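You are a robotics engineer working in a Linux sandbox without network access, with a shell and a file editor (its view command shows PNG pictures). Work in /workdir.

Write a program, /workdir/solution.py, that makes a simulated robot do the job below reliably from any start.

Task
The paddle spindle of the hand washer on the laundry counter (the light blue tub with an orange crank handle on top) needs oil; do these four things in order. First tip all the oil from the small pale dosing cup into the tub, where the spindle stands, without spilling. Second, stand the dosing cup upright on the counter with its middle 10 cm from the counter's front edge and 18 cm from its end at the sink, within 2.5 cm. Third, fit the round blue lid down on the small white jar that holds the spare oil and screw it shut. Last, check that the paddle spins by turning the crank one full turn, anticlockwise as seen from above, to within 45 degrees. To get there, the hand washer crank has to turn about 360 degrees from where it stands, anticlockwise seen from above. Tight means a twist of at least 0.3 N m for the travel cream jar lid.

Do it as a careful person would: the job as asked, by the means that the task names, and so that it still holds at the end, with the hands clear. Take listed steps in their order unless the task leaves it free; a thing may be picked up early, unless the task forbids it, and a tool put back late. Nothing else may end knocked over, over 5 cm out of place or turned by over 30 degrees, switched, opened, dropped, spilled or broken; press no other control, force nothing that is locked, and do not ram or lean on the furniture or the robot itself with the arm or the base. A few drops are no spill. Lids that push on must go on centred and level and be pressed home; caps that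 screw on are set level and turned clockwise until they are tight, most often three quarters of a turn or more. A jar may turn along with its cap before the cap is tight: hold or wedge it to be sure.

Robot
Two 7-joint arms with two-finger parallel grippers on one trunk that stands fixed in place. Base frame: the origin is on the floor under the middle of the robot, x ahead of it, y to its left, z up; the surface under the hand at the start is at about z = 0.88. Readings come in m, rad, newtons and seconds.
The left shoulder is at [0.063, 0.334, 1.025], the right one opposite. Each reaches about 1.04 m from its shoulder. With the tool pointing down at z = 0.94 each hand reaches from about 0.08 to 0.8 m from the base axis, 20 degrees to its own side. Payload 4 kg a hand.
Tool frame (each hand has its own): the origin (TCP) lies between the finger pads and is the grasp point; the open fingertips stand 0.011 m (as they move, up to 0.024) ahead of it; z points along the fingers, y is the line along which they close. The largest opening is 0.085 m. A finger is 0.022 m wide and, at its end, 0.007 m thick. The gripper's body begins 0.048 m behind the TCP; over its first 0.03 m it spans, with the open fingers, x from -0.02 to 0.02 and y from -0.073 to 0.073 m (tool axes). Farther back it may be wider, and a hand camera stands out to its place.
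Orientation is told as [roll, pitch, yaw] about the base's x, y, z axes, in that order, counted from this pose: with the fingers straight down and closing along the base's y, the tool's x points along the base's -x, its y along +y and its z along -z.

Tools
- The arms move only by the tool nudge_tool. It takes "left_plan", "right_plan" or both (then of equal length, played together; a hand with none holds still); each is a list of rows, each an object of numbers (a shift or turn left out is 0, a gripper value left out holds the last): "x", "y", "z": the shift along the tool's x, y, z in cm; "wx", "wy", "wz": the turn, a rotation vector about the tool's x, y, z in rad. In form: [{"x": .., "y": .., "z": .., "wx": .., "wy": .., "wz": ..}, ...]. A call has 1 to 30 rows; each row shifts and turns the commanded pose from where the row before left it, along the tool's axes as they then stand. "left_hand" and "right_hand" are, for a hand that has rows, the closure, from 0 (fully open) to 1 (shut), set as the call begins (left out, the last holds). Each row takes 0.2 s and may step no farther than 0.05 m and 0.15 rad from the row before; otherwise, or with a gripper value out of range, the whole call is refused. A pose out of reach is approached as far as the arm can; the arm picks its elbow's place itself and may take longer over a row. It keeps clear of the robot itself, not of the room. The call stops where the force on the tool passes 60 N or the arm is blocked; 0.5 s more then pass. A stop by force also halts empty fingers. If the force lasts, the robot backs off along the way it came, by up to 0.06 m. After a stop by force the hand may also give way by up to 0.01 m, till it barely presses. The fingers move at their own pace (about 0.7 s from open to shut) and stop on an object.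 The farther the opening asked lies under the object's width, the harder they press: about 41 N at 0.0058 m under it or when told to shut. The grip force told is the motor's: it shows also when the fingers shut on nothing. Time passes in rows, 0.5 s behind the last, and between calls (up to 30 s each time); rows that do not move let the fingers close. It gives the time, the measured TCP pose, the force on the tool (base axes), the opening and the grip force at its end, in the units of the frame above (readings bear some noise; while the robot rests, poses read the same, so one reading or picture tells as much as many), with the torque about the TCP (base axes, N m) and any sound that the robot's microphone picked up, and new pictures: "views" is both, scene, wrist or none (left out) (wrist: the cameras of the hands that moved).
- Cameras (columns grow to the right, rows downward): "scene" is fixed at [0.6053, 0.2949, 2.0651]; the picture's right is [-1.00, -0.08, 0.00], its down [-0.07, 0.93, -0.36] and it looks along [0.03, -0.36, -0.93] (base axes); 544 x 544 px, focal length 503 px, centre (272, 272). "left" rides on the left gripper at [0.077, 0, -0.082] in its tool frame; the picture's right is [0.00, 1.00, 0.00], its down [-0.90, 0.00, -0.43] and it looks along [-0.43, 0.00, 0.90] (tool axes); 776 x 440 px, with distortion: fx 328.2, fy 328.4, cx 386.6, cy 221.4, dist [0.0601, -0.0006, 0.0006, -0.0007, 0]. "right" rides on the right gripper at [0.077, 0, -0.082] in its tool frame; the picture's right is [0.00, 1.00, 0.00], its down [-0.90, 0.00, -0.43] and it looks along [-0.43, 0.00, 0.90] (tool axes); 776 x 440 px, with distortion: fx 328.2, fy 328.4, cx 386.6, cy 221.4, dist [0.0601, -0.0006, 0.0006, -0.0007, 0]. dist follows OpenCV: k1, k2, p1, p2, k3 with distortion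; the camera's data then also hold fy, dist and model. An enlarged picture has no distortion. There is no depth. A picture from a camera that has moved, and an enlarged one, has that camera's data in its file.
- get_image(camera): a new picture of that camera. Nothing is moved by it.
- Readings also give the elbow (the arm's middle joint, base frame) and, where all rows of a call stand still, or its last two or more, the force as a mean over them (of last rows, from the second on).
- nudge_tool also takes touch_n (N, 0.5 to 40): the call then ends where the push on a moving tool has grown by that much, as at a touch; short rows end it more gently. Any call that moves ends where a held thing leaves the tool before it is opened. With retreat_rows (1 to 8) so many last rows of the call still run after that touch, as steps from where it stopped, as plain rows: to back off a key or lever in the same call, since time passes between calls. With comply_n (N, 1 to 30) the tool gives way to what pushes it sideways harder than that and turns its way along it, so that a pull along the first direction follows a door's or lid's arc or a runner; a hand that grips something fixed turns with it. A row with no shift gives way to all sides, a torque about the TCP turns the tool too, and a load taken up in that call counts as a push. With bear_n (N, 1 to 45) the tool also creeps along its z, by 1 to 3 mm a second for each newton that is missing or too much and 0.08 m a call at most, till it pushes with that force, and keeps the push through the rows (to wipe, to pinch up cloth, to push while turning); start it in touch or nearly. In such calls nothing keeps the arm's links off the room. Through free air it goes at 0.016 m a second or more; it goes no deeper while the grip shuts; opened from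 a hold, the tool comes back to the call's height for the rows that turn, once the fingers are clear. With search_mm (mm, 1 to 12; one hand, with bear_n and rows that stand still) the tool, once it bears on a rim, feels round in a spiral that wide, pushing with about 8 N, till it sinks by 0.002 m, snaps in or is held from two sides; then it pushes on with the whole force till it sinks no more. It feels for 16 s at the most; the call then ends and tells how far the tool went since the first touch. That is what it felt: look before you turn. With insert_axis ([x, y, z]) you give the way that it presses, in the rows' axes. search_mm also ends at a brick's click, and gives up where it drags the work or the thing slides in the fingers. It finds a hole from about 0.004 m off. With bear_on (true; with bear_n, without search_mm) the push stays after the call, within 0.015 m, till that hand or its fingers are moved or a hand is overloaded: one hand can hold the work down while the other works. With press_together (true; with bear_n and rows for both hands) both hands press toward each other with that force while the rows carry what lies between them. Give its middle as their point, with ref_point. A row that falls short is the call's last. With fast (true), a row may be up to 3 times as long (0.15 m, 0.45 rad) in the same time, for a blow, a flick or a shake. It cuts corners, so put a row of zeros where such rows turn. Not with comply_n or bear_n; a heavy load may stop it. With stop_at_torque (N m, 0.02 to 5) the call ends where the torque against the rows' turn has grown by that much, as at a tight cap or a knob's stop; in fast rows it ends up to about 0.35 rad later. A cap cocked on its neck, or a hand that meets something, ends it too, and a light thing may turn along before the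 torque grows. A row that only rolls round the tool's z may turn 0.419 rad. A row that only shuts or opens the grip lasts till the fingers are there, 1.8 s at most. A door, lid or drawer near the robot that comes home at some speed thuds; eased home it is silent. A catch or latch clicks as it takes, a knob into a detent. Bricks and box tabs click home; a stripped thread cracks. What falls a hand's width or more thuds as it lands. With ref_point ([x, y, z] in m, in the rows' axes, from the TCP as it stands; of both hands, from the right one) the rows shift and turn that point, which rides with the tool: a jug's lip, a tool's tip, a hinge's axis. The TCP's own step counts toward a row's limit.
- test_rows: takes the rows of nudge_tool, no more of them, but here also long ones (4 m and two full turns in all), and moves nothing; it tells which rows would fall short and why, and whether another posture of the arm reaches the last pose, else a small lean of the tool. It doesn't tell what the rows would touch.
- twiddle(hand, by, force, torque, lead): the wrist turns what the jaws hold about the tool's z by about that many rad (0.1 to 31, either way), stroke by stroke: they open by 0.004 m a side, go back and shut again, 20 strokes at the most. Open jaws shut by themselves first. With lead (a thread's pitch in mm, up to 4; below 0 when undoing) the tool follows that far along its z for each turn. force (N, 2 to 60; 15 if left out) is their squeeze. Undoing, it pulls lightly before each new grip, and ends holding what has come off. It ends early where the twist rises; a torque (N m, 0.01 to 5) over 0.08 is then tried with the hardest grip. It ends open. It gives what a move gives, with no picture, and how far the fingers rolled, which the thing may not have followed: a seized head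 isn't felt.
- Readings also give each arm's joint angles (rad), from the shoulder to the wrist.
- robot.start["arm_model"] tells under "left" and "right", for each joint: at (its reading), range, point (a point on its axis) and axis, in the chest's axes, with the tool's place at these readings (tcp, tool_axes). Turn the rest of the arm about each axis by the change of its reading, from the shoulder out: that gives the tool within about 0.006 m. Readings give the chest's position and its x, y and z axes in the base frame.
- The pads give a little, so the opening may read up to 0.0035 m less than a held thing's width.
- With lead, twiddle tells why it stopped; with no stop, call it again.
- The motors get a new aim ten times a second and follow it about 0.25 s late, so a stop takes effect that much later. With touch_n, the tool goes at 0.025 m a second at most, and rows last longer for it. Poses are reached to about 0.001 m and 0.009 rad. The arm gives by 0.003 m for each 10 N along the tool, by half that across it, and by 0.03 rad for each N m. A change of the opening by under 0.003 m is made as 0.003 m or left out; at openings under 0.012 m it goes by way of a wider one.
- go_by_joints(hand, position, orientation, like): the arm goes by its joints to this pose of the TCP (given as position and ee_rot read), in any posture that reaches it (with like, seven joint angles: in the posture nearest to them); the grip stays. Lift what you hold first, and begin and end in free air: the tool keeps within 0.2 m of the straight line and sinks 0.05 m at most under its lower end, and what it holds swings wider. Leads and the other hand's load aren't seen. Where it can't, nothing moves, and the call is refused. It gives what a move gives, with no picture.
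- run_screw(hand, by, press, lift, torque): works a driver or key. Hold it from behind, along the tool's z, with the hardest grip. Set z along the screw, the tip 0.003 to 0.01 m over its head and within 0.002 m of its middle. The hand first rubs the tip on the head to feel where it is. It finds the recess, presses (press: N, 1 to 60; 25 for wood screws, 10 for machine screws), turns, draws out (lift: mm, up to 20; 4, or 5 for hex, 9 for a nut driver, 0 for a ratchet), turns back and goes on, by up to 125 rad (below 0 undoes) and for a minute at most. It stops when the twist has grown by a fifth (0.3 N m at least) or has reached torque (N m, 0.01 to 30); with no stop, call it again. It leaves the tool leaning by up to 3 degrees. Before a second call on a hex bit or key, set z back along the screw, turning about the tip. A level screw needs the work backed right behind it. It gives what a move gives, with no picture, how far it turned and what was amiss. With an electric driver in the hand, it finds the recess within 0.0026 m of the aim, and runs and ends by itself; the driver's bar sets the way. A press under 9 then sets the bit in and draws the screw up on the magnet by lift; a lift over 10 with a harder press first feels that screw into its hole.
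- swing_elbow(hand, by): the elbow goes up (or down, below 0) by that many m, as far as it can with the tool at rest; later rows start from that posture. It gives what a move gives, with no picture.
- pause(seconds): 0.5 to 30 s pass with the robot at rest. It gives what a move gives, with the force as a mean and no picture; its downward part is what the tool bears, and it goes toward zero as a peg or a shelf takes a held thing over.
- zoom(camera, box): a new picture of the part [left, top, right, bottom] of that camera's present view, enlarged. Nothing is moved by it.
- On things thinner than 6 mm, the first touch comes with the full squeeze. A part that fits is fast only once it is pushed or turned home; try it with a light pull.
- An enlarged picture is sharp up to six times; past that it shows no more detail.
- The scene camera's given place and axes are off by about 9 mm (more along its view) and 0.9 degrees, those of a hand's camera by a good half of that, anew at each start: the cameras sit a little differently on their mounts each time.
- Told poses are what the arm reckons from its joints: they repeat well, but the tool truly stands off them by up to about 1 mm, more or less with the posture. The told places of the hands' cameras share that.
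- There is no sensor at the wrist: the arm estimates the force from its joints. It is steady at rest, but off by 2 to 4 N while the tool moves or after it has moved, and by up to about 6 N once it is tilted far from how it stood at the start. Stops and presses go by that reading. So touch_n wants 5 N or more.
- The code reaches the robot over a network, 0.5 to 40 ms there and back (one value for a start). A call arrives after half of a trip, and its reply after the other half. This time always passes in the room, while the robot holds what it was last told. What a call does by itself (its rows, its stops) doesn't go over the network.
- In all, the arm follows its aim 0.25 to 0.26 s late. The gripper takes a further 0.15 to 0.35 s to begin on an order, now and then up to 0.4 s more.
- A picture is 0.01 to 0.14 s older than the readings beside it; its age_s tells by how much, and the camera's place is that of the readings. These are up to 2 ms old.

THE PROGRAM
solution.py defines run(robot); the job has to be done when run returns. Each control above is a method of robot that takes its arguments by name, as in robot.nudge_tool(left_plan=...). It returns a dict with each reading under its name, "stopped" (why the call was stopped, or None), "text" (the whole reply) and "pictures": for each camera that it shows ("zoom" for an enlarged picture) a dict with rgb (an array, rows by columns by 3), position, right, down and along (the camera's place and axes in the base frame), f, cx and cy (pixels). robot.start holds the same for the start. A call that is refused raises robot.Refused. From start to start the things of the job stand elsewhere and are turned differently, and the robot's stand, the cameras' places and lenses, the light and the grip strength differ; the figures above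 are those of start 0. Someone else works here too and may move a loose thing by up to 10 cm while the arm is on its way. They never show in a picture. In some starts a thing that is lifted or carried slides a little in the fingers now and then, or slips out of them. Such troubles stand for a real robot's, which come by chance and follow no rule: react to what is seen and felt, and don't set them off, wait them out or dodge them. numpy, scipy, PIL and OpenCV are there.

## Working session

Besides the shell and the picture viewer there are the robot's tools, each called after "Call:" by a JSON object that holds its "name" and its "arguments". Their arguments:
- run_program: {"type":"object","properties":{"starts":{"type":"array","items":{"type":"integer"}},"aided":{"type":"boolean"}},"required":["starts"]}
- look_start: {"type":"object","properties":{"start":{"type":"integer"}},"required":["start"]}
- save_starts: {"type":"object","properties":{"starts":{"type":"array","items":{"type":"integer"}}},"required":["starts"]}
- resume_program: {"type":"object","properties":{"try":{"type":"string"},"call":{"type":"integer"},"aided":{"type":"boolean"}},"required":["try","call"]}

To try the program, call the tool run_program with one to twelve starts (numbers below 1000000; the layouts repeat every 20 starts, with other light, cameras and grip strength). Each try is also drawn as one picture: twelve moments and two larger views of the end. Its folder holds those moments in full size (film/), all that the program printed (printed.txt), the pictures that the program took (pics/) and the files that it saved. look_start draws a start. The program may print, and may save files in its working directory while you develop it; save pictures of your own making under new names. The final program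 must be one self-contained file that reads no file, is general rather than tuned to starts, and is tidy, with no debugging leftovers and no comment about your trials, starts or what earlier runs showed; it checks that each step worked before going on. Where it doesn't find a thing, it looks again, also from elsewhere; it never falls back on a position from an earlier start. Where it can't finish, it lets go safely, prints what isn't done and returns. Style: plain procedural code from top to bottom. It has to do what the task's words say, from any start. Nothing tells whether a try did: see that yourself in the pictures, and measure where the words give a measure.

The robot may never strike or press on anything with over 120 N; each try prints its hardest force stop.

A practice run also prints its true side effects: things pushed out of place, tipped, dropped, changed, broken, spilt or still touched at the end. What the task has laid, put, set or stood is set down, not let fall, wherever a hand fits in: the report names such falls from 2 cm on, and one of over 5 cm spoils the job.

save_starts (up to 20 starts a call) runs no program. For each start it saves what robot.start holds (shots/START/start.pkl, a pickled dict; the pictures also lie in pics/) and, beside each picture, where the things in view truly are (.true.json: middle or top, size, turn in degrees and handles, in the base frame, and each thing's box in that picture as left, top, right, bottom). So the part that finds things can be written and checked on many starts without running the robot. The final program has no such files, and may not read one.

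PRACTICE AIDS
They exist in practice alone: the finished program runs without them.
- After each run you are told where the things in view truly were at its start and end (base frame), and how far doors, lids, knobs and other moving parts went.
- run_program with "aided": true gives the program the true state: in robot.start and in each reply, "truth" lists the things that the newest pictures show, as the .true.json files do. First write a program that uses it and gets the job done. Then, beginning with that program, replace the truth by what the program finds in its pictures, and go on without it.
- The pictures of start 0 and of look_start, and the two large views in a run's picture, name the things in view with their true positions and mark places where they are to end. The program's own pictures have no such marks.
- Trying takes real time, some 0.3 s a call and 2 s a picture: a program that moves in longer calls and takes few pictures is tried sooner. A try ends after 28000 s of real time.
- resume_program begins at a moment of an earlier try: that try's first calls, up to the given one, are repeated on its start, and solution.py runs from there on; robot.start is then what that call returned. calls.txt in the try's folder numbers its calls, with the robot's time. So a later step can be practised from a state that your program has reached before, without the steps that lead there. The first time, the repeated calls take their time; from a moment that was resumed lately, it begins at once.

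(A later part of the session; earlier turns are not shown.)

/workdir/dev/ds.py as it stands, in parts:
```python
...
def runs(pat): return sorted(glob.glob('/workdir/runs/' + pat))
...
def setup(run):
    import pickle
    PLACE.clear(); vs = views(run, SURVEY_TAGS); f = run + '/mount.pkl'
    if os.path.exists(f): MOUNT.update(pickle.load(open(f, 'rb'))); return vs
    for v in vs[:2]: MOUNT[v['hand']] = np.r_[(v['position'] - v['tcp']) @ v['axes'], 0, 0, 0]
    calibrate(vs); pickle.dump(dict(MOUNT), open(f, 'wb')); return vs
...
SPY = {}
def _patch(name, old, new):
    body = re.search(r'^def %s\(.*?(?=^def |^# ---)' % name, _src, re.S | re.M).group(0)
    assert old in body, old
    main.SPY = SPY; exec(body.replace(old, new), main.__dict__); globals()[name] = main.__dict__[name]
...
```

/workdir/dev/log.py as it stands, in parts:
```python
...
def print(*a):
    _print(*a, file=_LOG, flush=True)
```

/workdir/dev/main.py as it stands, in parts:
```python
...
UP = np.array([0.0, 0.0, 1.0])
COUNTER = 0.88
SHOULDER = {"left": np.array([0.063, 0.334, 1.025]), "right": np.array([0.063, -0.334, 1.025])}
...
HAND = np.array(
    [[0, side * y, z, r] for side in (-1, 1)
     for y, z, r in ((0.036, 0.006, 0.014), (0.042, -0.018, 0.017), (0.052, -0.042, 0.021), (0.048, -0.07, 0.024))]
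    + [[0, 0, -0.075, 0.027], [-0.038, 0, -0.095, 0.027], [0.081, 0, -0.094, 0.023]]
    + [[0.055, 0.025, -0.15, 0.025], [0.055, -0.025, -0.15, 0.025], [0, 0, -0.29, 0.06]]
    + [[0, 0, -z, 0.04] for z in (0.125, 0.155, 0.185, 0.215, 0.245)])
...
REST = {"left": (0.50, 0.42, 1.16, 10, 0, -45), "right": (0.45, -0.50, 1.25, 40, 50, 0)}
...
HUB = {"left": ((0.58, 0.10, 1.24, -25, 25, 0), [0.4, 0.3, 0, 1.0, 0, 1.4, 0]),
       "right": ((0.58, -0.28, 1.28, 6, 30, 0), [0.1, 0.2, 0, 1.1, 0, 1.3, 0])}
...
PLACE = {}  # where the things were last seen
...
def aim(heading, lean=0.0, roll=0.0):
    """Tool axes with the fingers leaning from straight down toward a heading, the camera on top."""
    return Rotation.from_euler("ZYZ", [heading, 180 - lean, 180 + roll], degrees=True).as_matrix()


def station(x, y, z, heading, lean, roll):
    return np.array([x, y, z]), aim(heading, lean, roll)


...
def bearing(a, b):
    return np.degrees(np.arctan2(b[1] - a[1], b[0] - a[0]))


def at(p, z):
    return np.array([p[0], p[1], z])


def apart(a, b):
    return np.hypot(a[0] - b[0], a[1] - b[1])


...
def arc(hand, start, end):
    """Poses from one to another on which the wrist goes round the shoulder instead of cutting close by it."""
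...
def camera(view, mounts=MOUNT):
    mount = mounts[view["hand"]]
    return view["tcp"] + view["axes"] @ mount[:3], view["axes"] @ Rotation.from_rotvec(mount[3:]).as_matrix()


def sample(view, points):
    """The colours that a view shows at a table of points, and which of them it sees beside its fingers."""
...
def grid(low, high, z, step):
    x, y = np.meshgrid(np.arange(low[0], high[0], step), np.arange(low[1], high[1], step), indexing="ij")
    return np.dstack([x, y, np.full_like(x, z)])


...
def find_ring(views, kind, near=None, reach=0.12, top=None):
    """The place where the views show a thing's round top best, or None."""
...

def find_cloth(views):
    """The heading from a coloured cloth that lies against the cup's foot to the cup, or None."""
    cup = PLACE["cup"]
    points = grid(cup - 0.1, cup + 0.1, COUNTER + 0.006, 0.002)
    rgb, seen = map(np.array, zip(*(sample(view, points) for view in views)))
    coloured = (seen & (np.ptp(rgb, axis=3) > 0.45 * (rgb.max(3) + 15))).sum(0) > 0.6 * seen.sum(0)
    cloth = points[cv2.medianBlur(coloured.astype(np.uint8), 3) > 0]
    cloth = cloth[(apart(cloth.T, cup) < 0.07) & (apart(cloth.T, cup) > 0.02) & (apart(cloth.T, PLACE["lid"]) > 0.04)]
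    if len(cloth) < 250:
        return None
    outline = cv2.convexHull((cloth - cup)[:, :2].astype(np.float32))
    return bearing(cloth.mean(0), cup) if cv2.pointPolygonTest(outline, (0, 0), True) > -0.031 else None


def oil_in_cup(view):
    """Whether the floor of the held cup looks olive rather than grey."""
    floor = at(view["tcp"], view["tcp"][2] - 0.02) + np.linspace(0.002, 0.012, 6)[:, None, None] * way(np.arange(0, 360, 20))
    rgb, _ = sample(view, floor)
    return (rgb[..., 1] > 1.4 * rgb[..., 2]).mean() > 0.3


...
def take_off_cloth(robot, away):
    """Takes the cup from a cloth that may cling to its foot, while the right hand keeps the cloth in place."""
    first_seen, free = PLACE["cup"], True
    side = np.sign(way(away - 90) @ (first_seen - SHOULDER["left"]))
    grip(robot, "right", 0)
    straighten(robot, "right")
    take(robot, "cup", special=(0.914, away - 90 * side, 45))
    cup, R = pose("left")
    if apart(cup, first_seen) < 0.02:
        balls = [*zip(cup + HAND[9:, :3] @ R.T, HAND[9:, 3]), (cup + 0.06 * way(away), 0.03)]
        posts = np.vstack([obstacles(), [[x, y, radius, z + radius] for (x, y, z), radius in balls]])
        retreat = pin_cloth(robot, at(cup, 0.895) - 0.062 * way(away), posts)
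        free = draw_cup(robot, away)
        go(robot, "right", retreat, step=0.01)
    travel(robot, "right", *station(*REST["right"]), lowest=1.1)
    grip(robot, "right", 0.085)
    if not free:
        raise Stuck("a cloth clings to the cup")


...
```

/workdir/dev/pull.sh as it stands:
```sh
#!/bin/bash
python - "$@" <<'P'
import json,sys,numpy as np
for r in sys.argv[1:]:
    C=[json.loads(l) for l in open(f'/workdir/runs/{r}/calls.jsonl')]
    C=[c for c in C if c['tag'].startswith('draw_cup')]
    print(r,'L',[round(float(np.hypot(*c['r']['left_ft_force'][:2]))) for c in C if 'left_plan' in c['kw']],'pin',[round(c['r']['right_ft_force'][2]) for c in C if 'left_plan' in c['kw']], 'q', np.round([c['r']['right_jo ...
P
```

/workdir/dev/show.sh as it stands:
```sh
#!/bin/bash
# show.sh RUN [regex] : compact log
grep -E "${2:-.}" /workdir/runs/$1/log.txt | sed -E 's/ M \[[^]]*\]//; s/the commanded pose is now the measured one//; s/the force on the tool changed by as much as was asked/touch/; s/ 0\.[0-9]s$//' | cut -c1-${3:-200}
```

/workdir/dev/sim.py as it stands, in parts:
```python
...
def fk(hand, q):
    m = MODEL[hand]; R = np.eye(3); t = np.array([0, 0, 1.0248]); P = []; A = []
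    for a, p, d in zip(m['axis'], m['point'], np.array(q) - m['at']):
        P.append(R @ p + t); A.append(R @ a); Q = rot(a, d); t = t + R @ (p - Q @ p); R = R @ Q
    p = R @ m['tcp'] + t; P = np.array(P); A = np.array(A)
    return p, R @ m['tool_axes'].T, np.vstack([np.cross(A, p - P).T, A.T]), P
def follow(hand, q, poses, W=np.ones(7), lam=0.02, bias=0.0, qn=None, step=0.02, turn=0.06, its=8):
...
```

```bash
cd /workdir/dev; ./pull.sh 063_start35; ./show.sh 063_start35 "pin_cloth|free_grip" 130 | sed -E 's/q \[[^]]*\] //' | tail -12
```

```text
063_start35 L [2, 3, 0] pin [36, 36, 36] q [[1.4, 0.8, 0.1, 2.0, 1.9, 0.9, -2.8]]
  > free_grip -66 off -45 lean 55 clear 0.038
  > free_grip 18 off -35 lean 65 clear 0.019
26 pin_cloth:645 r t53.6 [0.3733, 0.1509, 1.0031] F [2.0, -0.9, 2.2] w 0.0 20.3 {right: 19} 
27 pin_cloth:646 r t55.3 [0.4266, 0.1675, 0.9164] F [-0.4, -1.5, 3.9] w 0.0 20.6 {right: 6} 
28 pin_cloth:647 r t58.2 [0.4267, 0.1677, 0.9028] F [2.3, -1.5, 5.3] w 0.0 20.3 {right: 16, touch
29 pin_cloth:650 r t59.2 [0.4268, 0.1677, 0.902] F [1.0, -1.2, 10.3] w 0.0 20.4 {right: 2} 
30 pin_cloth:650 r t60.1 [0.4269, 0.1679, 0.9019] F [-0.5, -3.4, 17.7] w 0.0 20.3 {right: 2} 
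31 pin_cloth:650 r t61.0 [0.4269, 0.1679, 0.9016] F [-2.5, -6.0, 25.3] w 0.0 19.8 {right: 2} 
32 pin_cloth:650 r t61.9 [0.427, 0.168, 0.9015] F [-4.2, -7.6, 31.6] w 0.0 20.3 {right: 2} 
33 pin_cloth:650 r t62.8 [0.427, 0.168, 0.9015] F [-4.2, -7.7, 37.9] w 0.0 20.2 {right: 2} 
```

```bash
cd /workdir/dev; cat t5.py; python - <<'E'
s=open('main.py').read()
a=s.index('def find_cloth'); b=s.index('def oil_in_cup')
s=s[:a]+'''def find_cloth(views):
    """The heading from a coloured cloth that lies against the cup's foot to the cup, or None."""
    cup = PLACE["cup"]
    points = grid(cup - 0.12, cup + 0.12, COUNTER + 0.006, 0.002)
    rgb, seen = map(np.array, zip(*(sample(view, points) for view in views)))
    coloured = (seen & (np.ptp(rgb, axis=3) > 0.45 * (rgb.max(3) + 15))).sum(0) > 0.6 * seen.sum(0)
    distance = apart(points.T, cup).T
    cloth = (cv2.medianBlur(coloured.astype(np.uint8), 3) > 0) & (distance > 0.02) & (distance < 0.085)
    cloth &= apart(points.T, PLACE["lid"]).T > 0.04
    if cloth.sum() < 350:
        return None
    outline = cv2.convexHull(cv2.findNonZero(cloth.astype(np.uint8)))
    cloth = cv2.fillConvexPoly(np.zeros(cloth.shape, np.uint8), outline, 1) > 0
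    return bearing(points[cloth & (distance < 0.055)].mean(0), cup) if distance[cloth].min() < 0.031 else None


'''+s[b:]
s=s.replace("zip(cup + HAND[9:, :3] @ R.T, HAND[9:, 3])","zip(cup + HAND[11:, :3] @ R.T, HAND[11:, 3])")
open('main.py','w').write(s)
E
sed -n 1,40p ds.py
```

```text
from ds import *
for run in runs('00[78]_*')+runs('021_*')+runs('023_*')+runs('024_*')+runs('039_*')+runs('040_*'):
    vs=setup(run); n=int(run.split('start')[1])
    for k in ('cup','jar','lid'): PLACE[k]=find_ring(vs,k)
    c = main.find_cloth(vs)
    if c is not None: print(n, c[:2], round(bearing(c, PLACE['cup'])), round(apart(c, PLACE['cup']), 3))
import os, glob, numpy as np, cv2
from data import pic, shots
import main
from main import *
np.set_printoptions(precision=4, suppress=True, linewidth=200)
NAME = {'cup': 'dosing cup', 'jar': 'travel cream jar', 'lid': 'travel cream jar lid', 'tub': 'hand washer crank'}
def runs(pat): return sorted(glob.glob('/workdir/runs/' + pat))
def view(s, cam):
    v = pic(s['files'][cam]); p, e, w = s['hands'][cam]
    v.update(hand=cam, tcp=np.array(p), axes=np.column_stack([v['right'], v['down'], v['along']]), rgb=v['rgb'].astype('f4'), tag=s['tag'], truth=s['truth'], hands=s['hands'])
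    return v
def views(run, tags, cams=('left', 'right')):
    return [view(s, c) for s in shots(run) if s['tag'] in tags for c in cams if c in s['files']]
SURVEY_TAGS = ('start', 'sA', 'sB', 'sC', 'sD', 'corner', 'survey')
def setup(run):
    import pickle
    PLACE.clear(); vs = views(run, SURVEY_TAGS); f = run + '/mount.pkl'
    if os.path.exists(f): MOUNT.update(pickle.load(open(f, 'rb'))); return vs
    for v in vs[:2]: MOUNT[v['hand']] = np.r_[(v['position'] - v['tcp']) @ v['axes'], 0, 0, 0]
    calibrate(vs); pickle.dump(dict(MOUNT), open(f, 'wb')); return vs
def true(v, kind):
    t = v['truth'][NAME[kind]]; return at(t.get('pivot', t['centre']), RIMS[kind][0])
def tile(ims, cols, out='/tmp/m.png'):
    h = max(i.shape[0] for i in ims); w = max(i.shape[1] for i in ims)
    M = np.zeros((-(-len(ims) // cols) * h, cols * w, 3), 'u1')
    for k, i in enumerate(ims):
        if i.ndim == 2: i = np.dstack([i] * 3)
        M[k // cols * h:k // cols * h + i.shape[0], k % cols * w:k % cols * w + i.shape[1]] = np.clip(i, 0, 255)
    cv2.imwrite(out, M[..., ::-1])
# spy on the ring score
import re
_src = open('/workdir/dev/main.py').read()
SPY = {}
def _patch(name, old, new):
    body = re.search(r'^def %s\(.*?(?=^def |^# ---)' % name, _src, re.S | re.M).group(0)
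    assert old in body, old
    main.SPY = SPY; exec(body.replace(old, new), main.__dict__); globals()[name] = main.__dict__[name]
_patch('find_ring', "    return points[best] if", "    SPY['score'] = score[best]; SPY['next'] = score[np.linalg.norm(points - points[best], axis=2) > .04].max(initial=0); SPY['best'] = points[best]\n    return points[best] if")
_patch('find_washer', "    if orange.max() <", "    SPY['ow'] = orange.max(), white.max(), np.roll(white, -white.argmax())[30:-30].max()\n    if orange.max() <")
_patch('find_counter', "    if min(front_strength", "    SPY['fe'] = front_strength, end_strength\n    if min(front_strength")
```

```bash
cd /workdir/dev; cat > t5.py <<'E'
import ds
from ds import *
ds._patch('find_cloth', "    return bearing(", "    SPY['c'] = int(cloth.sum()), round(distance[cloth].min(), 4)\n    return bearing(")
out=[]
for run in runs('00[78]_*')+runs('021_*')+runs('023_*')+runs('024_*')+runs('039_*')+runs('040_*')+runs('043_*55')+runs('055_*'):
    vs=setup(run); n=int(run.split('start')[1])
    for k in ('cup','jar','lid'): PLACE[k]=find_ring(vs,k)
    SPY.pop('c',None)
    c = main.find_cloth(vs)
    if 'c' in SPY: out.append((n%20, n, None if c is None else round(c), *map(float,SPY['c'])))
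print(sorted(out,key=lambda t:t[:2]))
E
time python t5.py
```

```text
[(4, 4, None, 1226.0, 0.0316), (4, 104, None, 1222.0, 0.0316), (8, 8, -15, 1585.0, 0.0247), (8, 28, -15, 1583.0, 0.0243), (8, 48, -15, 1589.0, 0.0247), (9, 9, -14, 1532.0, 0.026), (9, 29, -15, 1427.0, 0.0286), (11, 31, None, 632.0, 0.05), (12, 112, -80, 794.0, 0.0291), (15, 15, 4, 1725.0, 0.016), (15, 35, 4, 1693.0, 0.018), (15, 55, 3, 1704.0, 0.018), (19, 39, -27, 1267.0, 0.0295), (19, 59, -27, 1265.0, 0.0295)]
real	1m14.095s
user	1m17.222s
sys	0m3.762s
```

```bash
cd /workdir/dev; sed -i "s/SPY\['c'\] = int(cloth.sum()), /SPY['c'] = int((cloth \& (distance < 0.05)).sum()), /; s/runs('00\[78\]_\*')+runs('021_\*')+runs('023_\*')+runs('024_\*')+runs('039_\*')+runs('040_\*')+runs('043_\*55')+runs('055_\*')/[r for r in runs('00[78]_*')+runs('021_*')+runs('02[34]_*')+runs('039_*')+runs('040_*')+runs('043_*')+runs('055_*')+runs('06[03]_*') if int(r.split('start')[1])%20 in (2,4,8,9,11,12,14,15,19)]/" t5.py; python t5.py
```

```text
[(4, 4, None, 229.0, 0.0316), (4, 104, None, 227.0, 0.0316), (8, 8, -15, 375.0, 0.0247), (8, 28, -15, 379.0, 0.0243), (8, 48, -15, 377.0, 0.0247), (9, 9, -14, 351.0, 0.026), (9, 29, -15, 295.0, 0.0286), (9, 29, -15, 295.0, 0.0286), (9, 29, -15, 295.0, 0.0286), (11, 31, None, 0.0, 0.05), (12, 112, -80, 130.0, 0.0291), (15, 15, 4, 571.0, 0.016), (15, 35, 4, 543.0, 0.018), (15, 35, 3, 546.0, 0.018), (15, 35, 3, 547.0, 0.018), (15, 55, 3, 541.0, 0.018), (19, 39, -27, 224.0, 0.0295), (19, 59, -27, 224.0, 0.0295)]
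```

```bash
cd /workdir/dev; python - <<'E'
s=open('main.py').read()
s=s.replace('''    coloured = (seen & (np.ptp(rgb, axis=3) > 0.45 * (rgb.max(3) + 15))).sum(0) > 0.6 * seen.sum(0)
''','''    for view, shown in zip(views, seen):
        sight = camera(view)[0] - points
        for height in (0.01, 0.03, 0.05):
            shown &= apart((points + sight * height / sight[..., 2:]).T, cup).T > 0.029
    coloured = (seen & (np.ptp(rgb, axis=3) > 0.45 * (rgb.max(3) + 15))).sum(0) > 0.6 * seen.sum(0)
''')
open('main.py','w').write(s)
E
python t5.py
```

```text
[(4, 4, None, 229.0, 0.0316), (4, 104, None, 229.0, 0.0316), (8, 8, -15, 388.0, 0.0241), (8, 28, -15, 386.0, 0.0241), (8, 48, -15, 384.0, 0.0243), (9, 9, -15, 383.0, 0.0234), (9, 29, -16, 325.0, 0.0267), (9, 29, -16, 330.0, 0.026), (9, 29, -16, 330.0, 0.026), (11, 31, None, 0.0, 0.05), (12, 112, -81, 162.0, 0.0263), (15, 15, 5, 600.0, 0.0141), (15, 35, 4, 601.0, 0.0141), (15, 35, 4, 599.0, 0.0141), (15, 35, 4, 601.0, 0.0141), (15, 55, 4, 597.0, 0.0141), (19, 39, -28, 247.0, 0.0286), (19, 59, -27, 236.0, 0.0286)]
```

```bash
cd /workdir/dev; python - <<'E'
s=open('main.py').read()
a=s.index('    if cloth.sum() < 350:'); b=s.index('def oil_in_cup')
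s=s[:a]+'''    if cloth.sum() < 200:
        return None
    outline = cv2.convexHull(cv2.findNonZero(cloth.astype(np.uint8)))
    close = points[(cv2.fillConvexPoly(np.zeros(cloth.shape, np.uint8), outline, 1) > 0) & (distance < 0.05)]
    return bearing(close.mean(0), cup) if len(close) > 270 else None


'''+s[b:]
open('main.py','w').write(s)
E
cat main.py wrap.py > ../solution.py
```

```text
(no output)
```

Call:
{"name": "run_program", "arguments": {"starts": [115,108,109], "aided": true}}

```text
start 115: the program ran to its end; ended at 142 s after 62 calls; force stops 0; side effects: none; picture: runs/064_start115/film.png
truly, at the start (base frame, m): dosing cup middle [0.499, 0.162, 0.909], turned -49.0 degrees; hand washer middle [0.665, -0.163, 0.98], turned 166.0 degrees; laundry counter top [0.428, 0.43, 0.88], turned -90.0 degrees; travel cream jar middle [0.304, 0.348, 0.903], turned -17.0 degrees; hand washer crank middle [0.672, -0.138, 1.028], turned to 0.0 degrees (shut 0.0, open 360.0); blue sock middle [0.428, 0.135, 0.883], its own corners [[0.477, 0.21, 0.883], [0.419, 0.234, 0.883], [0.35, 0.068, 0.883], [0.407, 0.021, 0.883]], 100% lying open; scouring sponge middle [0.4, -0.27, 0.896]
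truly, at the end (base frame, m): dosing cup middle [0.379, -0.14, 0.908], turned -47.0 degrees; hand washer middle [0.665, -0.163, 0.98], turned 166.0 degrees; laundry counter top [0.428, 0.43, 0.88], turned -90.0 degrees; travel cream jar middle [0.304, 0.348, 0.903], turned -17.0 degrees; hand washer crank middle [0.672, -0.138, 1.028], turned to 0.0 degrees (shut 0.0, open 360.0); tap spout middle [0.754, -0.65, 1.13], turned to 0.0 degrees (shut 0.0, open 60.0); travel cream jar lid middle [0.58, 0.11, 0.886], turned 90.0 degrees; mould remover spray middle [0.83, 0.05, 1.015], turned -180.0 degrees; laundry soap bar middle [0.66, 0.22, 0.893], turned 90.0 degrees; blue sock middle [0.431, 0.134, 0.883], its own corners [[0.48, 0.208, 0.883], [0.422, 0.233, 0.883], [0.356, 0.063, 0.883], [0.417, 0.02, 0.883]], 100% lying open; scrubbing brush middle [0.78, 0.217, 0.922], turned 95.0 degrees
truly, parts that move: hand washer crank turns from 0 (shut) to 360 (open) degrees: 0 at the start, 0 to 0 on the way, 0 at the end; tap spout turns from 0 (shut) to 60 (open) degrees: 0 at the start, 0 to 0 on the way, 0 at the end
Done: pour the oil into the tub.
Done: stand the cup at its place.
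Stopped: it found no way there; nothing moved. Not done: screw the lid on the jar; turn the crank once.

start 108: the program ran to its end; ended at 293 s after 127 calls; force stops 0; side effects: none; picture: runs/064_start108/film.png
truly, at the start (base frame, m): dosing cup middle [0.498, 0.119, 0.911], turned 109.0 degrees; hand washer middle [0.655, -0.18, 0.98], turned -29.0 degrees; laundry counter top [0.428, 0.43, 0.88], turned -90.0 degrees; travel cream jar middle [0.423, 0.375, 0.903], turned -86.0 degrees; hand washer crank middle [0.642, -0.203, 1.028], turned to 0.0 degrees (shut 0.0, open 360.0); blue sock middle [0.429, 0.136, 0.883], its own corners [[0.477, 0.21, 0.883], [0.419, 0.235, 0.883], [0.354, 0.065, 0.883], [0.414, 0.022, 0.883]], 100% lying open; scouring sponge middle [0.4, -0.27, 0.896]; travel cream jar lid middle [0.58, 0.11, 0.886], turned 90.0 degrees
truly, at the end (base frame, m): dosing cup middle [0.379, -0.141, 0.908], turned 133.0 degrees; hand washer middle [0.659, -0.182, 0.98], turned -26.0 degrees; laundry counter top [0.428, 0.43, 0.88], turned -90.0 degrees; travel cream jar middle [0.425, 0.376, 0.903], turned -96.0 degrees; hand washer crank middle [0.646, -0.205, 1.028], turned to 352.8 degrees (shut 0.0, open 360.0); travel cream jar lid middle [0.425, 0.376, 0.924], turned -160.0 degrees; red sock middle [0.536, 0.354, 0.883], its own corners [[0.557, 0.442, 0.883], [0.494, 0.444, 0.883], [0.486, 0.265, 0.883], [0.555, 0.239, 0.883]], 100% lying open; canvas shoe middle [0.7, 0.53, 0.943], turned 98.0 degrees; green flannel middle [0.437, 0.603, 0.883], its own corners [[0.574, 0.461, 0.886], [0.581, 0.721, 0.888], [0.317, 0.735, 0.883], [0.309, 0.475, 0.883]], 100% lying open; laundry soap bar middle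 [0.66, 0.22, 0.893], turned 90.0 degrees; blue sock middle [0.439, 0.133, 0.883], its own corners [[0.473, 0.212, 0.883], [0.412, 0.229, 0.883], [0.381, 0.049, 0.883], [0.449, 0.02, 0.883]], 100% lying open; scrubbing brush middle [0.78, 0.217, 0.922], turned 95.0 degrees; scouring sponge middle [0.4, -0.27, 0.896]
truly, parts that move: hand washer crank turns from 0 (shut) to 360 (open) degrees: 0 at the start, 0 to 353 on the way, 352.8 at the end; tap spout turns from 0 (shut) to 60 (open) degrees: 0 at the start, 0 to 0 on the way, 0 at the end; mould remover spray trigger turns from 0 (shut) to 20 (open) degrees: -0 at the start, -0 to -0 on the way, -0 at the end
Done: pour the oil into the tub.
Done: stand the cup at its place.
Done: screw the lid on the jar.
Done: turn the crank once.

start 109: the program ran to its end; ended at 104 s after 48 calls; force stops 0; side effects: none; picture: runs/064_start109/film.png
truly, at the start (base frame, m): dosing cup middle [0.502, 0.068, 0.911], turned -159.0 degrees; hand washer middle [0.636, -0.259, 0.98], turned 92.0 degrees; laundry counter top [0.428, 0.38, 0.88], turned -90.0 degrees; travel cream jar middle [0.392, 0.233, 0.903], turned 114.0 degrees; hand washer crank middle [0.663, -0.258, 1.028], turned to -0.0 degrees (shut 0.0, open 360.0); blue sock middle [0.429, 0.084, 0.883], its own corners [[0.479, 0.158, 0.883], [0.42, 0.182, 0.883], [0.352, 0.019, 0.883], [0.409, -0.028, 0.883]], 100% lying open; scouring sponge middle [0.4, -0.32, 0.896]; travel cream jar lid middle [0.58, 0.06, 0.886], turned 90.0 degrees
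truly, at the end (base frame, m): dosing cup middle [0.512, 0.066, 0.91], turned -49.0 degrees; hand washer middle [0.636, -0.259, 0.98], turned 92.0 degrees; laundry counter top [0.428, 0.38, 0.88], turned -90.0 degrees; travel cream jar middle [0.392, 0.233, 0.903], turned 114.0 degrees; hand washer crank middle [0.663, -0.258, 1.028], turned to -0.0 degrees (shut 0.0, open 360.0); blue sock middle [0.439, 0.08, 0.883], its own corners [[0.481, 0.157, 0.883], [0.422, 0.178, 0.883], [0.369, 0.007, 0.883], [0.431, -0.034, 0.883]], 100% lying open; travel cream jar lid middle [0.58, 0.06, 0.886], turned 90.0 degrees; laundry soap bar middle [0.66, 0.17, 0.893], turned 90.0 degrees; red sock middle [0.536, 0.304, 0.883], its own corners [[0.557, 0.392, 0.883], [0.494, 0.394, 0.883], [0.486, 0.214, 0.883], [0.555, 0.189, 0.883]], 100% lying open; tap spout middle [0.754, -0.7, 1.13], turned to 0.0 degrees (shut 0.0, open 60.0); scouring sponge middle [0.4, -0.32, 0.896]; scrubbing brush middle [0.78, 0.167, 0.922], turned 95.0 degrees; mould remover spray middle [0.83, 0.0, 1.015], turned -180.0 degrees
truly, parts that move: hand washer crank turns from 0 (shut) to 360 (open) degrees: -0 at the start, -0 to -0 on the way, -0 at the end; tap spout turns from 0 (shut) to 60 (open) degrees: 0 at the start, 0 to 0 on the way, 0 at the end
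Stopped: the right arm doesn't reach [ 0.45 -0.5   1.25]. Not done: pour the oil into the tub; stand the cup at its place; screw the lid on the jar; turn the crank once.
```

```bash
cd /workdir/dev; ./pull.sh 064_start115 064_start108 064_start109; for s in 115 108 109; do ./show.sh 064_start$s "find_cloth|free_grip" 130 | head -3; done
```

```text
064_start115 L [3, 4, 4] pin [36, 36, 36] q [[0.4, 0.9, -0.7, 2.3, -0.2, -1.1, 0.6]]
064_start108 L [1, 2, 2] pin [37, 37, 38] q [[0.3, 0.9, -0.8, 2.3, -0.3, -1.1, 0.7]]
064_start109 L [1, 1, 0] pin [35, 35, 35] q [[1.4, 0.8, 0.8, 2.4, -2.9, 1.2, 2.6]]
  > find_cloth 2.886086875096921
  > free_grip -66 off -45 lean 55 clear 0.036
  > free_grip 53 off 0 lean 65 clear 0.034
  > find_cloth -16.66691294616936
  > free_grip 14 off 40 lean 55 clear 0.030
  > free_grip 51 off 0 lean 65 clear 0.037
  > find_cloth -16.627901868311312
  > free_grip -1 off 30 lean 55 clear 0.035
  > free_grip 48 off 0 lean 65 clear 0.038
```

```bash
cd /workdir/dev; ./show.sh 064_start115 "^[0-9]" 260 | sed -E 's/ F \[[^]]*\]//; s/ w [0-9.]+ [0-9.]+//' | tail -11; echo; ./show.sh 064_start109 " r t" 260 | sed -E 's/ F \[[^]]*\]//; s/ w [0-9.]+ [0-9.]+//' | grep -v -E "survey|pin_cloth:6[45][0-9] r t.*right: 2}" | tail -14;  ./show.sh 064_start108 "MOVED blue|pin_cloth:64[0-9]|draw_cup|take_off" 110 | sed -E 's/ q \[.*//' | tail -14
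```

```text
51 pour_oil:721 l t124.3 [0.63, -0.1258, 1.2] q [0.1,1.1,-2.0,0.9,-1.7,-1.4,3.1] {left: 1, views: wrist} 
52 set_down:638 l t127.8 [0.38, -0.1388, 0.9302] q [-0.1,1.4,-1.8,2.0,-1.4,-1.0,2.7] {left: 15} 
53 set_down:639 l t130.8 [0.3799, -0.1396, 0.9133] q [-0.1,1.5,-1.8,2.0,-1.4,-1.0,2.6] {left: 19, touch_n: 5} stopped in row 12 (left hand): touch; the commanded pose now lies on the row's line, as far along as the tool go
54 set_down:641 l t132.1 [0.3798, -0.1396, 0.9133] q [-0.1,1.5,-1.8,2.0,-1.4,-1.0,2.6] {left: 1, left_hand: 0.0} 
55 set_down:643 l t133.8 [0.3776, -0.1123, 1.0004] q [-0.1,1.3,-2.0,1.9,-1.6,-1.1,2.7] {left: 6} 
56 stand_cup:732 l t134.5 [0.3777, -0.1126, 1.0001] q [-0.1,1.3,-2.0,1.9,-1.6,-1.1,2.7] {left: 1, views: wrist} 
57 straighten:272 l t137.9 [0.5798, 0.1009, 1.2404] q [-0.1,0.8,-1.8,0.9,-1.9,-1.8,2.6] {left: 14} 
58 let_go:881 r t138.7 [0.4524, -0.5005, 1.2479] q [-1.8,0.8,-1.9,1.3,0.2,1.3,0.8] {right: 1, right_hand: 0.0} 
59 let_go:881 r t140.0 [0.4229, -0.5254, 1.2797] q [-1.8,0.8,-1.9,1.2,0.2,1.5,0.8] {right: 4} 
60 let_go:890 l t140.7 [0.5798, 0.1009, 1.2405] q [-0.1,0.8,-1.8,0.9,-1.9,-1.8,2.6] {left: 1, left_hand: 0.0} 
61 let_go:890 l t142.1 [0.56, 0.1097, 1.2858] q [-0.1,0.7,-1.8,0.7,-1.9,-1.9,2.7] {left: 4} 

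13 straighten:272 r t27.4 [0.5803, -0.2796, 1.2813] q [2.4,-0.3,1.9,1.1,0.4,1.4,-0.2] {right: 14} 
14 straighten:276 r t34.0 [0.58, -0.2804, 1.28] q [0.1,0.2,0.0,1.0,-0.0,1.4,0.0] {hand: right, position: [0.58, -0.28, 1.28], orientation: [0.0, 0.524, -3.037], like: [0.1, 0.2, 0.0, 1.1, 0.0, 1.3, 0.0]} 
16 straighten:276 r t39.3 [0.5799, -0.2802, 1.2803] q [0.1,0.2,0.0,1.0,-0.0,1.4,0.0] {hand: left, position: [0.58, 0.1, 1.24], orientation: [0.0, 0.436, 2.705], like: [0.4, 0.3, 0.0, 1.0, 0.0, 1.4, 0.0]} 
19 take:616 r t44.6 [0.5799, -0.2802, 1.2801] q [0.1,0.2,0.0,1.0,-0.0,1.4,0.0] {hand: left, by: 0.2} left hand out of reach, approached as far as the arm can: row 1
26 pin_cloth:651 r t58.8 [0.4003, 0.0369, 1.0019] q [1.0,0.3,0.2,2.5,-3.0,0.8,3.0] {right: 16} 
27 pin_cloth:652 r t60.5 [0.4375, 0.0767, 0.9166] q [1.2,0.7,0.6,2.4,-2.9,1.1,2.7] {right: 6} 
28 pin_cloth:653 r t63.7 [0.4375, 0.0772, 0.9021] q [1.4,0.8,0.8,2.5,-2.9,1.2,2.6] {right: 16, touch_n: 8} stopped in row 13 (right hand): touch; the commanded pose now lies on the row's line, as far along as the tool g
36 take_off_cloth:688 r t80.7 [0.4014, 0.0382, 0.9845] q [1.5,0.4,0.9,2.5,-2.7,0.8,2.7] {right: 14} 
37 take_off_cloth:688 r t81.9 [0.401, 0.0367, 1.0012] q [1.0,0.3,0.2,2.5,-3.1,0.8,3.1] {right: 2} 
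38 take_off_cloth:689 r t83.1 [0.4013, 0.0362, 1.0867] q [1.1,0.0,0.3,2.4,-3.1,0.4,3.1] {right: 23} right hand out of reach, approached as far as the arm can: row 3 (row 3: joint 5, 7 at its end (1 is at the shoulder); short by 0
39 take_off_cloth:689 r t86.8 [0.4503, -0.4856, 1.2431] q [2.0,-1.3,0.2,1.4,-1.9,-2.1,3.1] {right: 15} right hand out of reach, approached as far as the arm can: row 15 (row 15: joint 6, 7 at its end (1 is at the shoulder); short
40 take_off_cloth:689 r t87.6 [0.449, -0.4869, 1.2461] q [2.0,-1.3,0.2,1.4,-1.9,-2.1,3.1] {right: 1} right hand out of reach, approached as far as the arm can: row 1 (row 1: joint 6, 7 at its end (1 is at the shoulder); short by 
41 let_go:881 r t89.3 [0.4489, -0.4869, 1.2461] q [2.0,-1.3,0.2,1.4,-1.9,-2.1,3.1] {right: 1, right_hand: 0.0} 
42 let_go:881 r t90.0 [0.4436, -0.4903, 1.2515] q [2.0,-1.3,0.2,1.4,-1.9,-2.1,3.1] {right: 4} right hand out of reach, approached as far as the arm can: row 1 (row 1: joint 6, 7 at its end (1 is at the shoulder); short by 0.009 m
12 take_off_cloth:679 r t22.9 [0.4499, -0.5001, 1.25]
34 draw_cup:667 l t71.1 [0.5355, 0.1098, 0.9333]
   MOVED blue sock [0.431, 0.135, 0.883] -> [0.442, 0.134, 0.883] None
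35 draw_cup:667 l t72.2 [0.5406, 0.1075, 0.9332]
36 draw_cup:669 l t74.1 [0.5586, 0.1017, 0.9452]
37 take_off_cloth:688 r t77.2 [0.4018, 0.0862, 0.979]
38 take_off_cloth:688 r t78.3 [0.3999, 0.0842, 1.0014]
39 take_off_cloth:689 r t83.6 [0.4482, -0.5001, 1.2498]
40 take_off_cloth:690 r t85.1 [0.4484, -0.4999, 1.2499]
```

```bash
cd /workdir/dev; ./show.sh 064_start115 " l t" 260 | sed -E 's/ F \[.*//' | sed -n '14,16p;22,36p'; cat sim.py | head -50; sed -n 1,12p fake.py; python - <<'E'
import glob,json,numpy as np
for f in sorted(glob.glob('/workdir/runs/0[2-6]*/calls.jsonl')):
    C=[json.loads(l) for l in open(f)]
    for a,b in zip(C,C[1:]):
        if b['name']=='go_by_joints':
            h=b['kw']['hand']; q=np.array(a['r'][h+'_joint angles'])
            if q[5]<0 or abs(q[4])>1.5: print(f.split('/')[-2],h,np.round(q,1).tolist(),'->',np.round(b['r'][h+'_joint angles'],1).tolist())
E
```

```text
17 take:611 l t40.4 [0.58, 0.1001, 1.24] q [0.5,0.3,0.1,0.9,-0.0,1.5,0.1]
18 take:615 l t43.8 [0.4984, 0.1893, 1.0042] q [-0.4,0.5,-0.3,1.8,-0.8,1.2,2.0]
19 take:616 l t44.6 [0.4987, 0.1892, 1.0041] q [-0.4,0.5,-0.3,1.7,-0.7,1.2,2.0]
25 take:624 l t52.4 [0.5009, 0.1616, 0.9138] q [-0.3,0.6,-0.3,1.9,-0.8,0.9,2.2]
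34 draw_cup:667 l t72.7 [0.5349, 0.1634, 0.9328] q [-0.5,0.6,-0.5,2.0,-1.2,0.6,2.8]
35 draw_cup:667 l t73.8 [0.541, 0.1631, 0.9339] q [-0.5,0.6,-0.5,2.0,-1.1,0.6,2.8]
36 draw_cup:669 l t75.8 [0.5598, 0.1652, 0.9441] q [-0.3,0.7,-0.3,1.6,-0.7,1.0,2.0]
41 pour_oil:707 l t93.5 [0.629, -0.1261, 1.2001] q [0.5,0.5,-0.0,0.9,-0.4,1.0,0.6]
42 pour_oil:708 l t94.2 [0.6292, -0.1257, 1.2] q [0.5,0.5,-0.0,0.9,-0.4,1.0,0.6]
43 pour_oil:714 l t95.0 [0.6298, -0.1258, 1.1988] q [0.5,0.6,-0.1,0.9,-0.4,1.0,0.6]
44 pour_oil:715 l t95.8 [0.6294, -0.1257, 1.1996] q [0.5,0.6,-0.1,0.9,-0.4,1.0,0.6]
45 pour_oil:716 l t98.5 [0.5865, -0.1519, 1.1044] q [0.6,0.5,-0.1,1.3,-0.4,0.7,0.7]
46 pour_oil:717 l t105.1 [0.5958, -0.1719, 1.1203] q [0.1,0.6,-0.7,1.6,-1.9,0.2,1.2]
47 pour_oil:717 l t111.6 [0.6079, -0.1453, 1.1547] q [-0.0,0.8,-0.8,1.8,-2.5,0.8,0.8]
48 pour_oil:718 l t116.2 [0.6077, -0.1456, 1.1549] q [-0.0,0.8,-0.8,1.8,-2.5,0.8,0.8]
49 pour_oil:719 l t121.2 [0.5852, -0.1516, 1.1054] q [0.0,1.0,-1.6,1.3,-1.9,-1.0,2.8]
50 pour_oil:720 l t123.5 [0.6298, -0.1261, 1.2] q [0.1,1.1,-2.0,0.9,-1.7,-1.4,3.1]
51 pour_oil:721 l t124.3 [0.63, -0.1258, 1.2] q [0.1,1.1,-2.0,0.9,-1.7,-1.4,3.1]
import pickle, numpy as np, re
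from main import aim, subdivide, Rotation as Rot, station
S = pickle.load(open('/workdir/shots/0/start.pkl', 'rb'))
MODEL = {h: {k: np.array(v) for k, v in S['arm_model'][h].items() if k in ('axis', 'point', 'at', 'range', 'tcp', 'tool_axes')} for h in ('left', 'right')}
def rot(a, d):
    K = np.array([[0, -a[2], a[1]], [a[2], 0, -a[0]], [-a[1], a[0], 0]]); return np.eye(3) + np.sin(d) * K + (1 - np.cos(d)) * K @ K
def fk(hand, q):
    m = MODEL[hand]; R = np.eye(3); t = np.array([0, 0, 1.0248]); P = []; A = []
    for a, p, d in zip(m['axis'], m['point'], np.array(q) - m['at']):
        P.append(R @ p + t); A.append(R @ a); Q = rot(a, d); t = t + R @ (p - Q @ p); R = R @ Q
    p = R @ m['tcp'] + t; P = np.array(P); A = np.array(A)
    return p, R @ m['tool_axes'].T, np.vstack([np.cross(A, p - P).T, A.T]), P
def follow(hand, q, poses, W=np.ones(7), lam=0.02, bias=0.0, qn=None, step=0.02, turn=0.06, its=8):
    q = np.array(q, float); lo, hi = MODEL[hand]['range'].T; worst = 0; qs = []
    for p1, R1 in subdivide([fk(hand, q)[:2], *poses], step, turn)[1:]:
        for it in range(its):
            p, R, J, _ = fk(hand, q)
            e = np.r_[p1 - p, Rot.from_matrix(R1 @ R.T).as_rotvec()]
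            if it and np.abs(e).max() < 3e-4: break
            w = W.copy()
            for _ in range(3):
                Jw = J * w; Ji = w[:, None] * Jw.T @ np.linalg.inv(Jw @ Jw.T + lam ** 2 * np.eye(6))
                dq = Ji @ e
                stuck = ((q <= lo + 1e-6) & (dq < 0)) | ((q >= hi - 1e-6) & (dq > 0))
                if not stuck.any(): break
                w[stuck] = 0
            if bias and it == 0: dq += (np.eye(7) - Ji @ J) @ (bias * (qn - q))
            q = np.clip(q + dq / max(1, np.abs(dq).max() / 0.3), lo, hi)
        worst = max(worst, np.linalg.norm(e[:3]) + 0.1 * np.linalg.norm(e[3:])); qs.append(q)
    return q, worst, np.array(qs)
if __name__ == '__main__':
    np.set_printoptions(precision=2, suppress=True, linewidth=200)
    for run, s in (('008_start1', 1), ('008_start15', 15)):
        d = pickle.load(open(f'/workdir/shots/{s}/start.pkl', 'rb'))
        for hand in ('left', 'right'):
            q = np.array(d[hand + '_joint angles'])
            L = [l for l in open(f'/workdir/runs/{run}/log.txt') if l.startswith('both ' + hand)]
            P = {'left': [(0.40, 0.20, 1.22, 0, 0, 90), (0.52, 0.18, 1.15, -20, 0, 0), (0.40, 0.24, 1.12, -10, 25, 0), (0.46, 0.10, 1.22, -30, 50, 0)], 'right': [(0.36, -0.2, 1.25, 0, 0, -90), (0.45, -0.18, 1.25, 20, 0, 0), (0.40, -0.12, 1.25, 35, 25, 0), (0.46, -0.27, 1.28, 10, 40, 0)]}[hand]
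            print(hand, q)
            for l, st in zip(L, P):
                qt = np.array(re.search(r'q \[([^]]*)\]', l).group(1).split(), float)
                print('  true', qt, 'sim', follow(hand, q, [station(*st)])[0]); q = qt
"""Kinematic stand-in for the robot: checks reach and posture of main.py on all layouts."""
import os, sys, pickle, json, inspect, io, contextlib, numpy as np
import main as M
from main import Rotation as Rot
from sim import fk, follow, MODEL
from scipy.optimize import least_squares
def truth(s):
    seen = {}
    for c in ['scene', 'left', 'right']:
        for t in json.load(open(f'/workdir/shots/{s}/pics/000_{c}.true.json'))['things']: seen.setdefault(t['name'], t)
    top = seen['laundry counter']['top']
    seen.setdefault('travel cream jar lid', dict(centre=[top[0] + .152, top[1] - .32, .886]))
```

```bash
cd /workdir/dev; cat > t7.py <<'E'
from sim import *
from main import *
np.set_printoptions(precision=2, suppress=True, linewidth=200)
def dev(hand,a,b):
    P=np.array([fk(hand,np.array(a)+(np.array(b)-a)*s)[0] for s in np.linspace(0,1,30)])
    d=P[-1]-P[0]; t=((P-P[0])@d/(d@d+1e-9)).clip(0,1)
    return round(np.linalg.norm(P-P[0]-t[:,None]*d,axis=1).max(),2), round(min(P[0,2],P[-1,2])-P[:,2].min(),2)
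for hand,flips in (('left',[[-0.1,0.8,-1.8,0.9,-1.9,-1.8,2.6],[.4,.3,0,1,3.0,-1.4,-3.0],[.4,.3,0,1,-3.0,-1.4,3.0]]),('right',[[2.0,-1.3,0.2,1.4,-1.9,-2.1,3.1],[.1,.2,0,1.1,3,-1.3,-3],[.1,.2,0,1.1,-3,-1.3,3]])):
    plain=HUB[hand][1]
    for via in ([plain[0],0.0,0,1.5,0,0.15,0],[plain[0],-0.2,0,1.7,0,0.15,0],[plain[0],0.1,0,1.3,0,0.15,0]):
        p,R=fk(hand,via)[:2]
        print(hand,via,p,Rotation.from_matrix(R).as_euler('ZYZ',degrees=True),[dev(hand,f,via) for f in flips],dev(hand,via,plain), 'direct',[dev(hand,f,plain)[0] for f in flips])
for spot in ([.44,.084,.895],[.44,.135,.895],[.437,.16,.895]):
  for off in (-35,-20,0,12,25,35):
    R=aim(bearing(SHOULDER['right'],spot)+off,65); pin=spot-0.015*R[:,2]; waiting=pin+0.1*UP-0.06*at(R[:,2],0)
    h=station(*HUB['right'][0]); r=station(*REST['right'])
    q1,w1,Q1=follow('right',HUB['right'][1],arc('right',h,(at(waiting,1.1),R))+[(waiting,R),(pin,R)])
    q2,w2,Q2=follow('right',q1,[(waiting,R)]+arc('right',(at(waiting,1.1),R),r))
    Q=np.vstack([Q1,Q2]); print(spot[1],off,q1,'max5,7',abs(Q[:,[4,6]]).max(0),'min6',round(abs(Q[:,5]).min(),2),q2[4:],round(max(w1,w2),3))
E
python t7.py | sed 's/np.float64//g'
```

```text
left [0.4, 0.0, 0, 1.5, 0, 0.15, 0] [0.63 0.09 1.44] [-22.91  94.53 180.  ] [((0.18), (0.0)), ((0.22), (0.0)), ((0.22), (0.0))] ((0.04), (0.0)) direct [(0.4), (0.4), (0.4)]
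left [0.4, -0.2, 0, 1.7, 0, 0.15, 0] [0.56 0.12 1.43] [-22.91  94.53 180.  ] [((0.21), (0.0)), ((0.22), (0.0)), ((0.22), (0.0))] ((0.04), (0.0)) direct [(0.4), (0.4), (0.4)]
left [0.4, 0.1, 0, 1.3, 0, 0.15, 0] [0.67 0.07 1.5 ] [-22.91  88.8  179.99] [((0.14), (0.0)), ((0.21), (0.0)), ((0.21), (0.0))] ((0.05), (0.0)) direct [(0.4), (0.4), (0.4)]
right [0.1, 0.0, 0, 1.5, 0, 0.15, 0] [ 0.68 -0.27  1.44] [  5.73  94.53 180.  ] [((0.56), (0.0)), ((0.21), (0.0)), ((0.21), (0.0))] ((0.03), (0.0)) direct [(0.7), (0.37), (0.37)]
right [0.1, -0.2, 0, 1.7, 0, 0.15, 0] [ 0.6  -0.27  1.43] [  5.73  94.53 180.  ] [((0.52), (0.0)), ((0.21), (0.0)), ((0.21), (0.0))] ((0.03), (0.0)) direct [(0.7), (0.37), (0.37)]
right [0.1, 0.1, 0, 1.3, 0, 0.15, 0] [ 0.72 -0.26  1.5 ] [  5.73  88.8  180.  ] [((0.57), (0.0)), ((0.2), (0.0)), ((0.2), (0.0))] ((0.04), (0.0)) direct [(0.7), (0.37), (0.37)]
0.084 -35 [ 1.14  0.76 -0.23  2.15  1.95  1.17 -2.82] max5,7 [1.95 2.82] min6 0.17 [-0.03  1.34  0.97] 0.0
0.084 -20 [ 0.83  0.77 -0.44  2.33  2.37  1.27 -2.83] max5,7 [2.37 2.83] min6 0.06 [0.56 1.45 0.48] 0.002
0.084 0 [-1.75 -0.92 -2.2   2.43 -2.75  1.27  2.41] max5,7 [3.05 3.05] min6 0.07 [-0.85  1.67  1.61] 0.058
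0.084 12 [ 0.68  0.7   0.11  2.41 -2.66  1.14  3.05] max5,7 [2.66 3.05] min6 0.45 [-1.    1.82  1.73] 0.0
0.084 25 [ 0.36  0.72 -0.09  2.28 -2.24  0.99  3.05] max5,7 [2.24 3.05] min6 0.7 [-0.95  1.76  1.69] 0.0
0.084 35 [ 0.07  0.79 -0.38  2.13 -1.9   0.79  2.98] max5,7 [1.9  2.98] min6 0.78 [-0.9   1.71  1.65] 0.0
0.135 -35 [ 1.21  0.77 -0.15  2.03  1.94  1.08 -2.75] max5,7 [1.94 2.75] min6 0.2 [0.09 1.33 0.87] 0.0
0.135 -20 [ 0.94  0.76 -0.33  2.22  2.39  1.13 -2.82] max5,7 [2.39 2.82] min6 0.1 [0.47 1.41 0.55] 0.0
0.135 0 [ 1.03  0.71  0.2   2.33 -3.05  1.04  2.99] max5,7 [3.05 3.05] min6 0.07 [-1.04  1.87  1.76] 0.002
0.135 12 [ 0.7   0.71  0.03  2.29 -2.68  1.01  3.05] max5,7 [2.68 3.05] min6 0.39 [-0.97  1.79  1.71] 0.0
0.135 25 [ 0.35  0.75 -0.23  2.16 -2.27  0.85  3.05] max5,7 [2.27 3.05] min6 0.64 [-0.92  1.73  1.67] 0.0
0.135 35 [ 0.08  0.85 -0.52  2.01 -1.88  0.64  2.94] max5,7 [1.88 2.94] min6 0.64 [-0.88  1.69  1.64] 0.0
0.16 -35 [ 1.25  0.79 -0.12  1.98  1.94  1.04 -2.72] max5,7 [1.94 2.72] min6 0.22 [0.11 1.34 0.85] 0.0
0.16 -20 [ 0.99  0.76 -0.28  2.16  2.39  1.07 -2.81] max5,7 [2.39 2.81] min6 0.11 [0.44 1.4  0.58] 0.0
0.16 0 [ 0.29  0.98 -0.9   2.25 -0.3  -1.09  0.81] max5,7 [0.8  1.08] min6 0.01 [-0.15  1.35  1.07] 0.0
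0.16 12 [ 0.72  0.72 -0.01  2.23 -2.69  0.96  3.05] max5,7 [2.69 3.05] min6 0.35 [-0.96  1.77  1.7 ] 0.0
0.16 25 [ 0.36  0.78 -0.29  2.1  -2.27  0.79  3.05] max5,7 [2.27 3.05] min6 0.6 [-0.91  1.72  1.66] 0.0
0.16 35 [ 0.08  0.9  -0.61  1.96 -1.86  0.56  2.93] max5,7 [1.86 2.93] min6 0.55 [-0.87  1.68  1.63] 0.0
```

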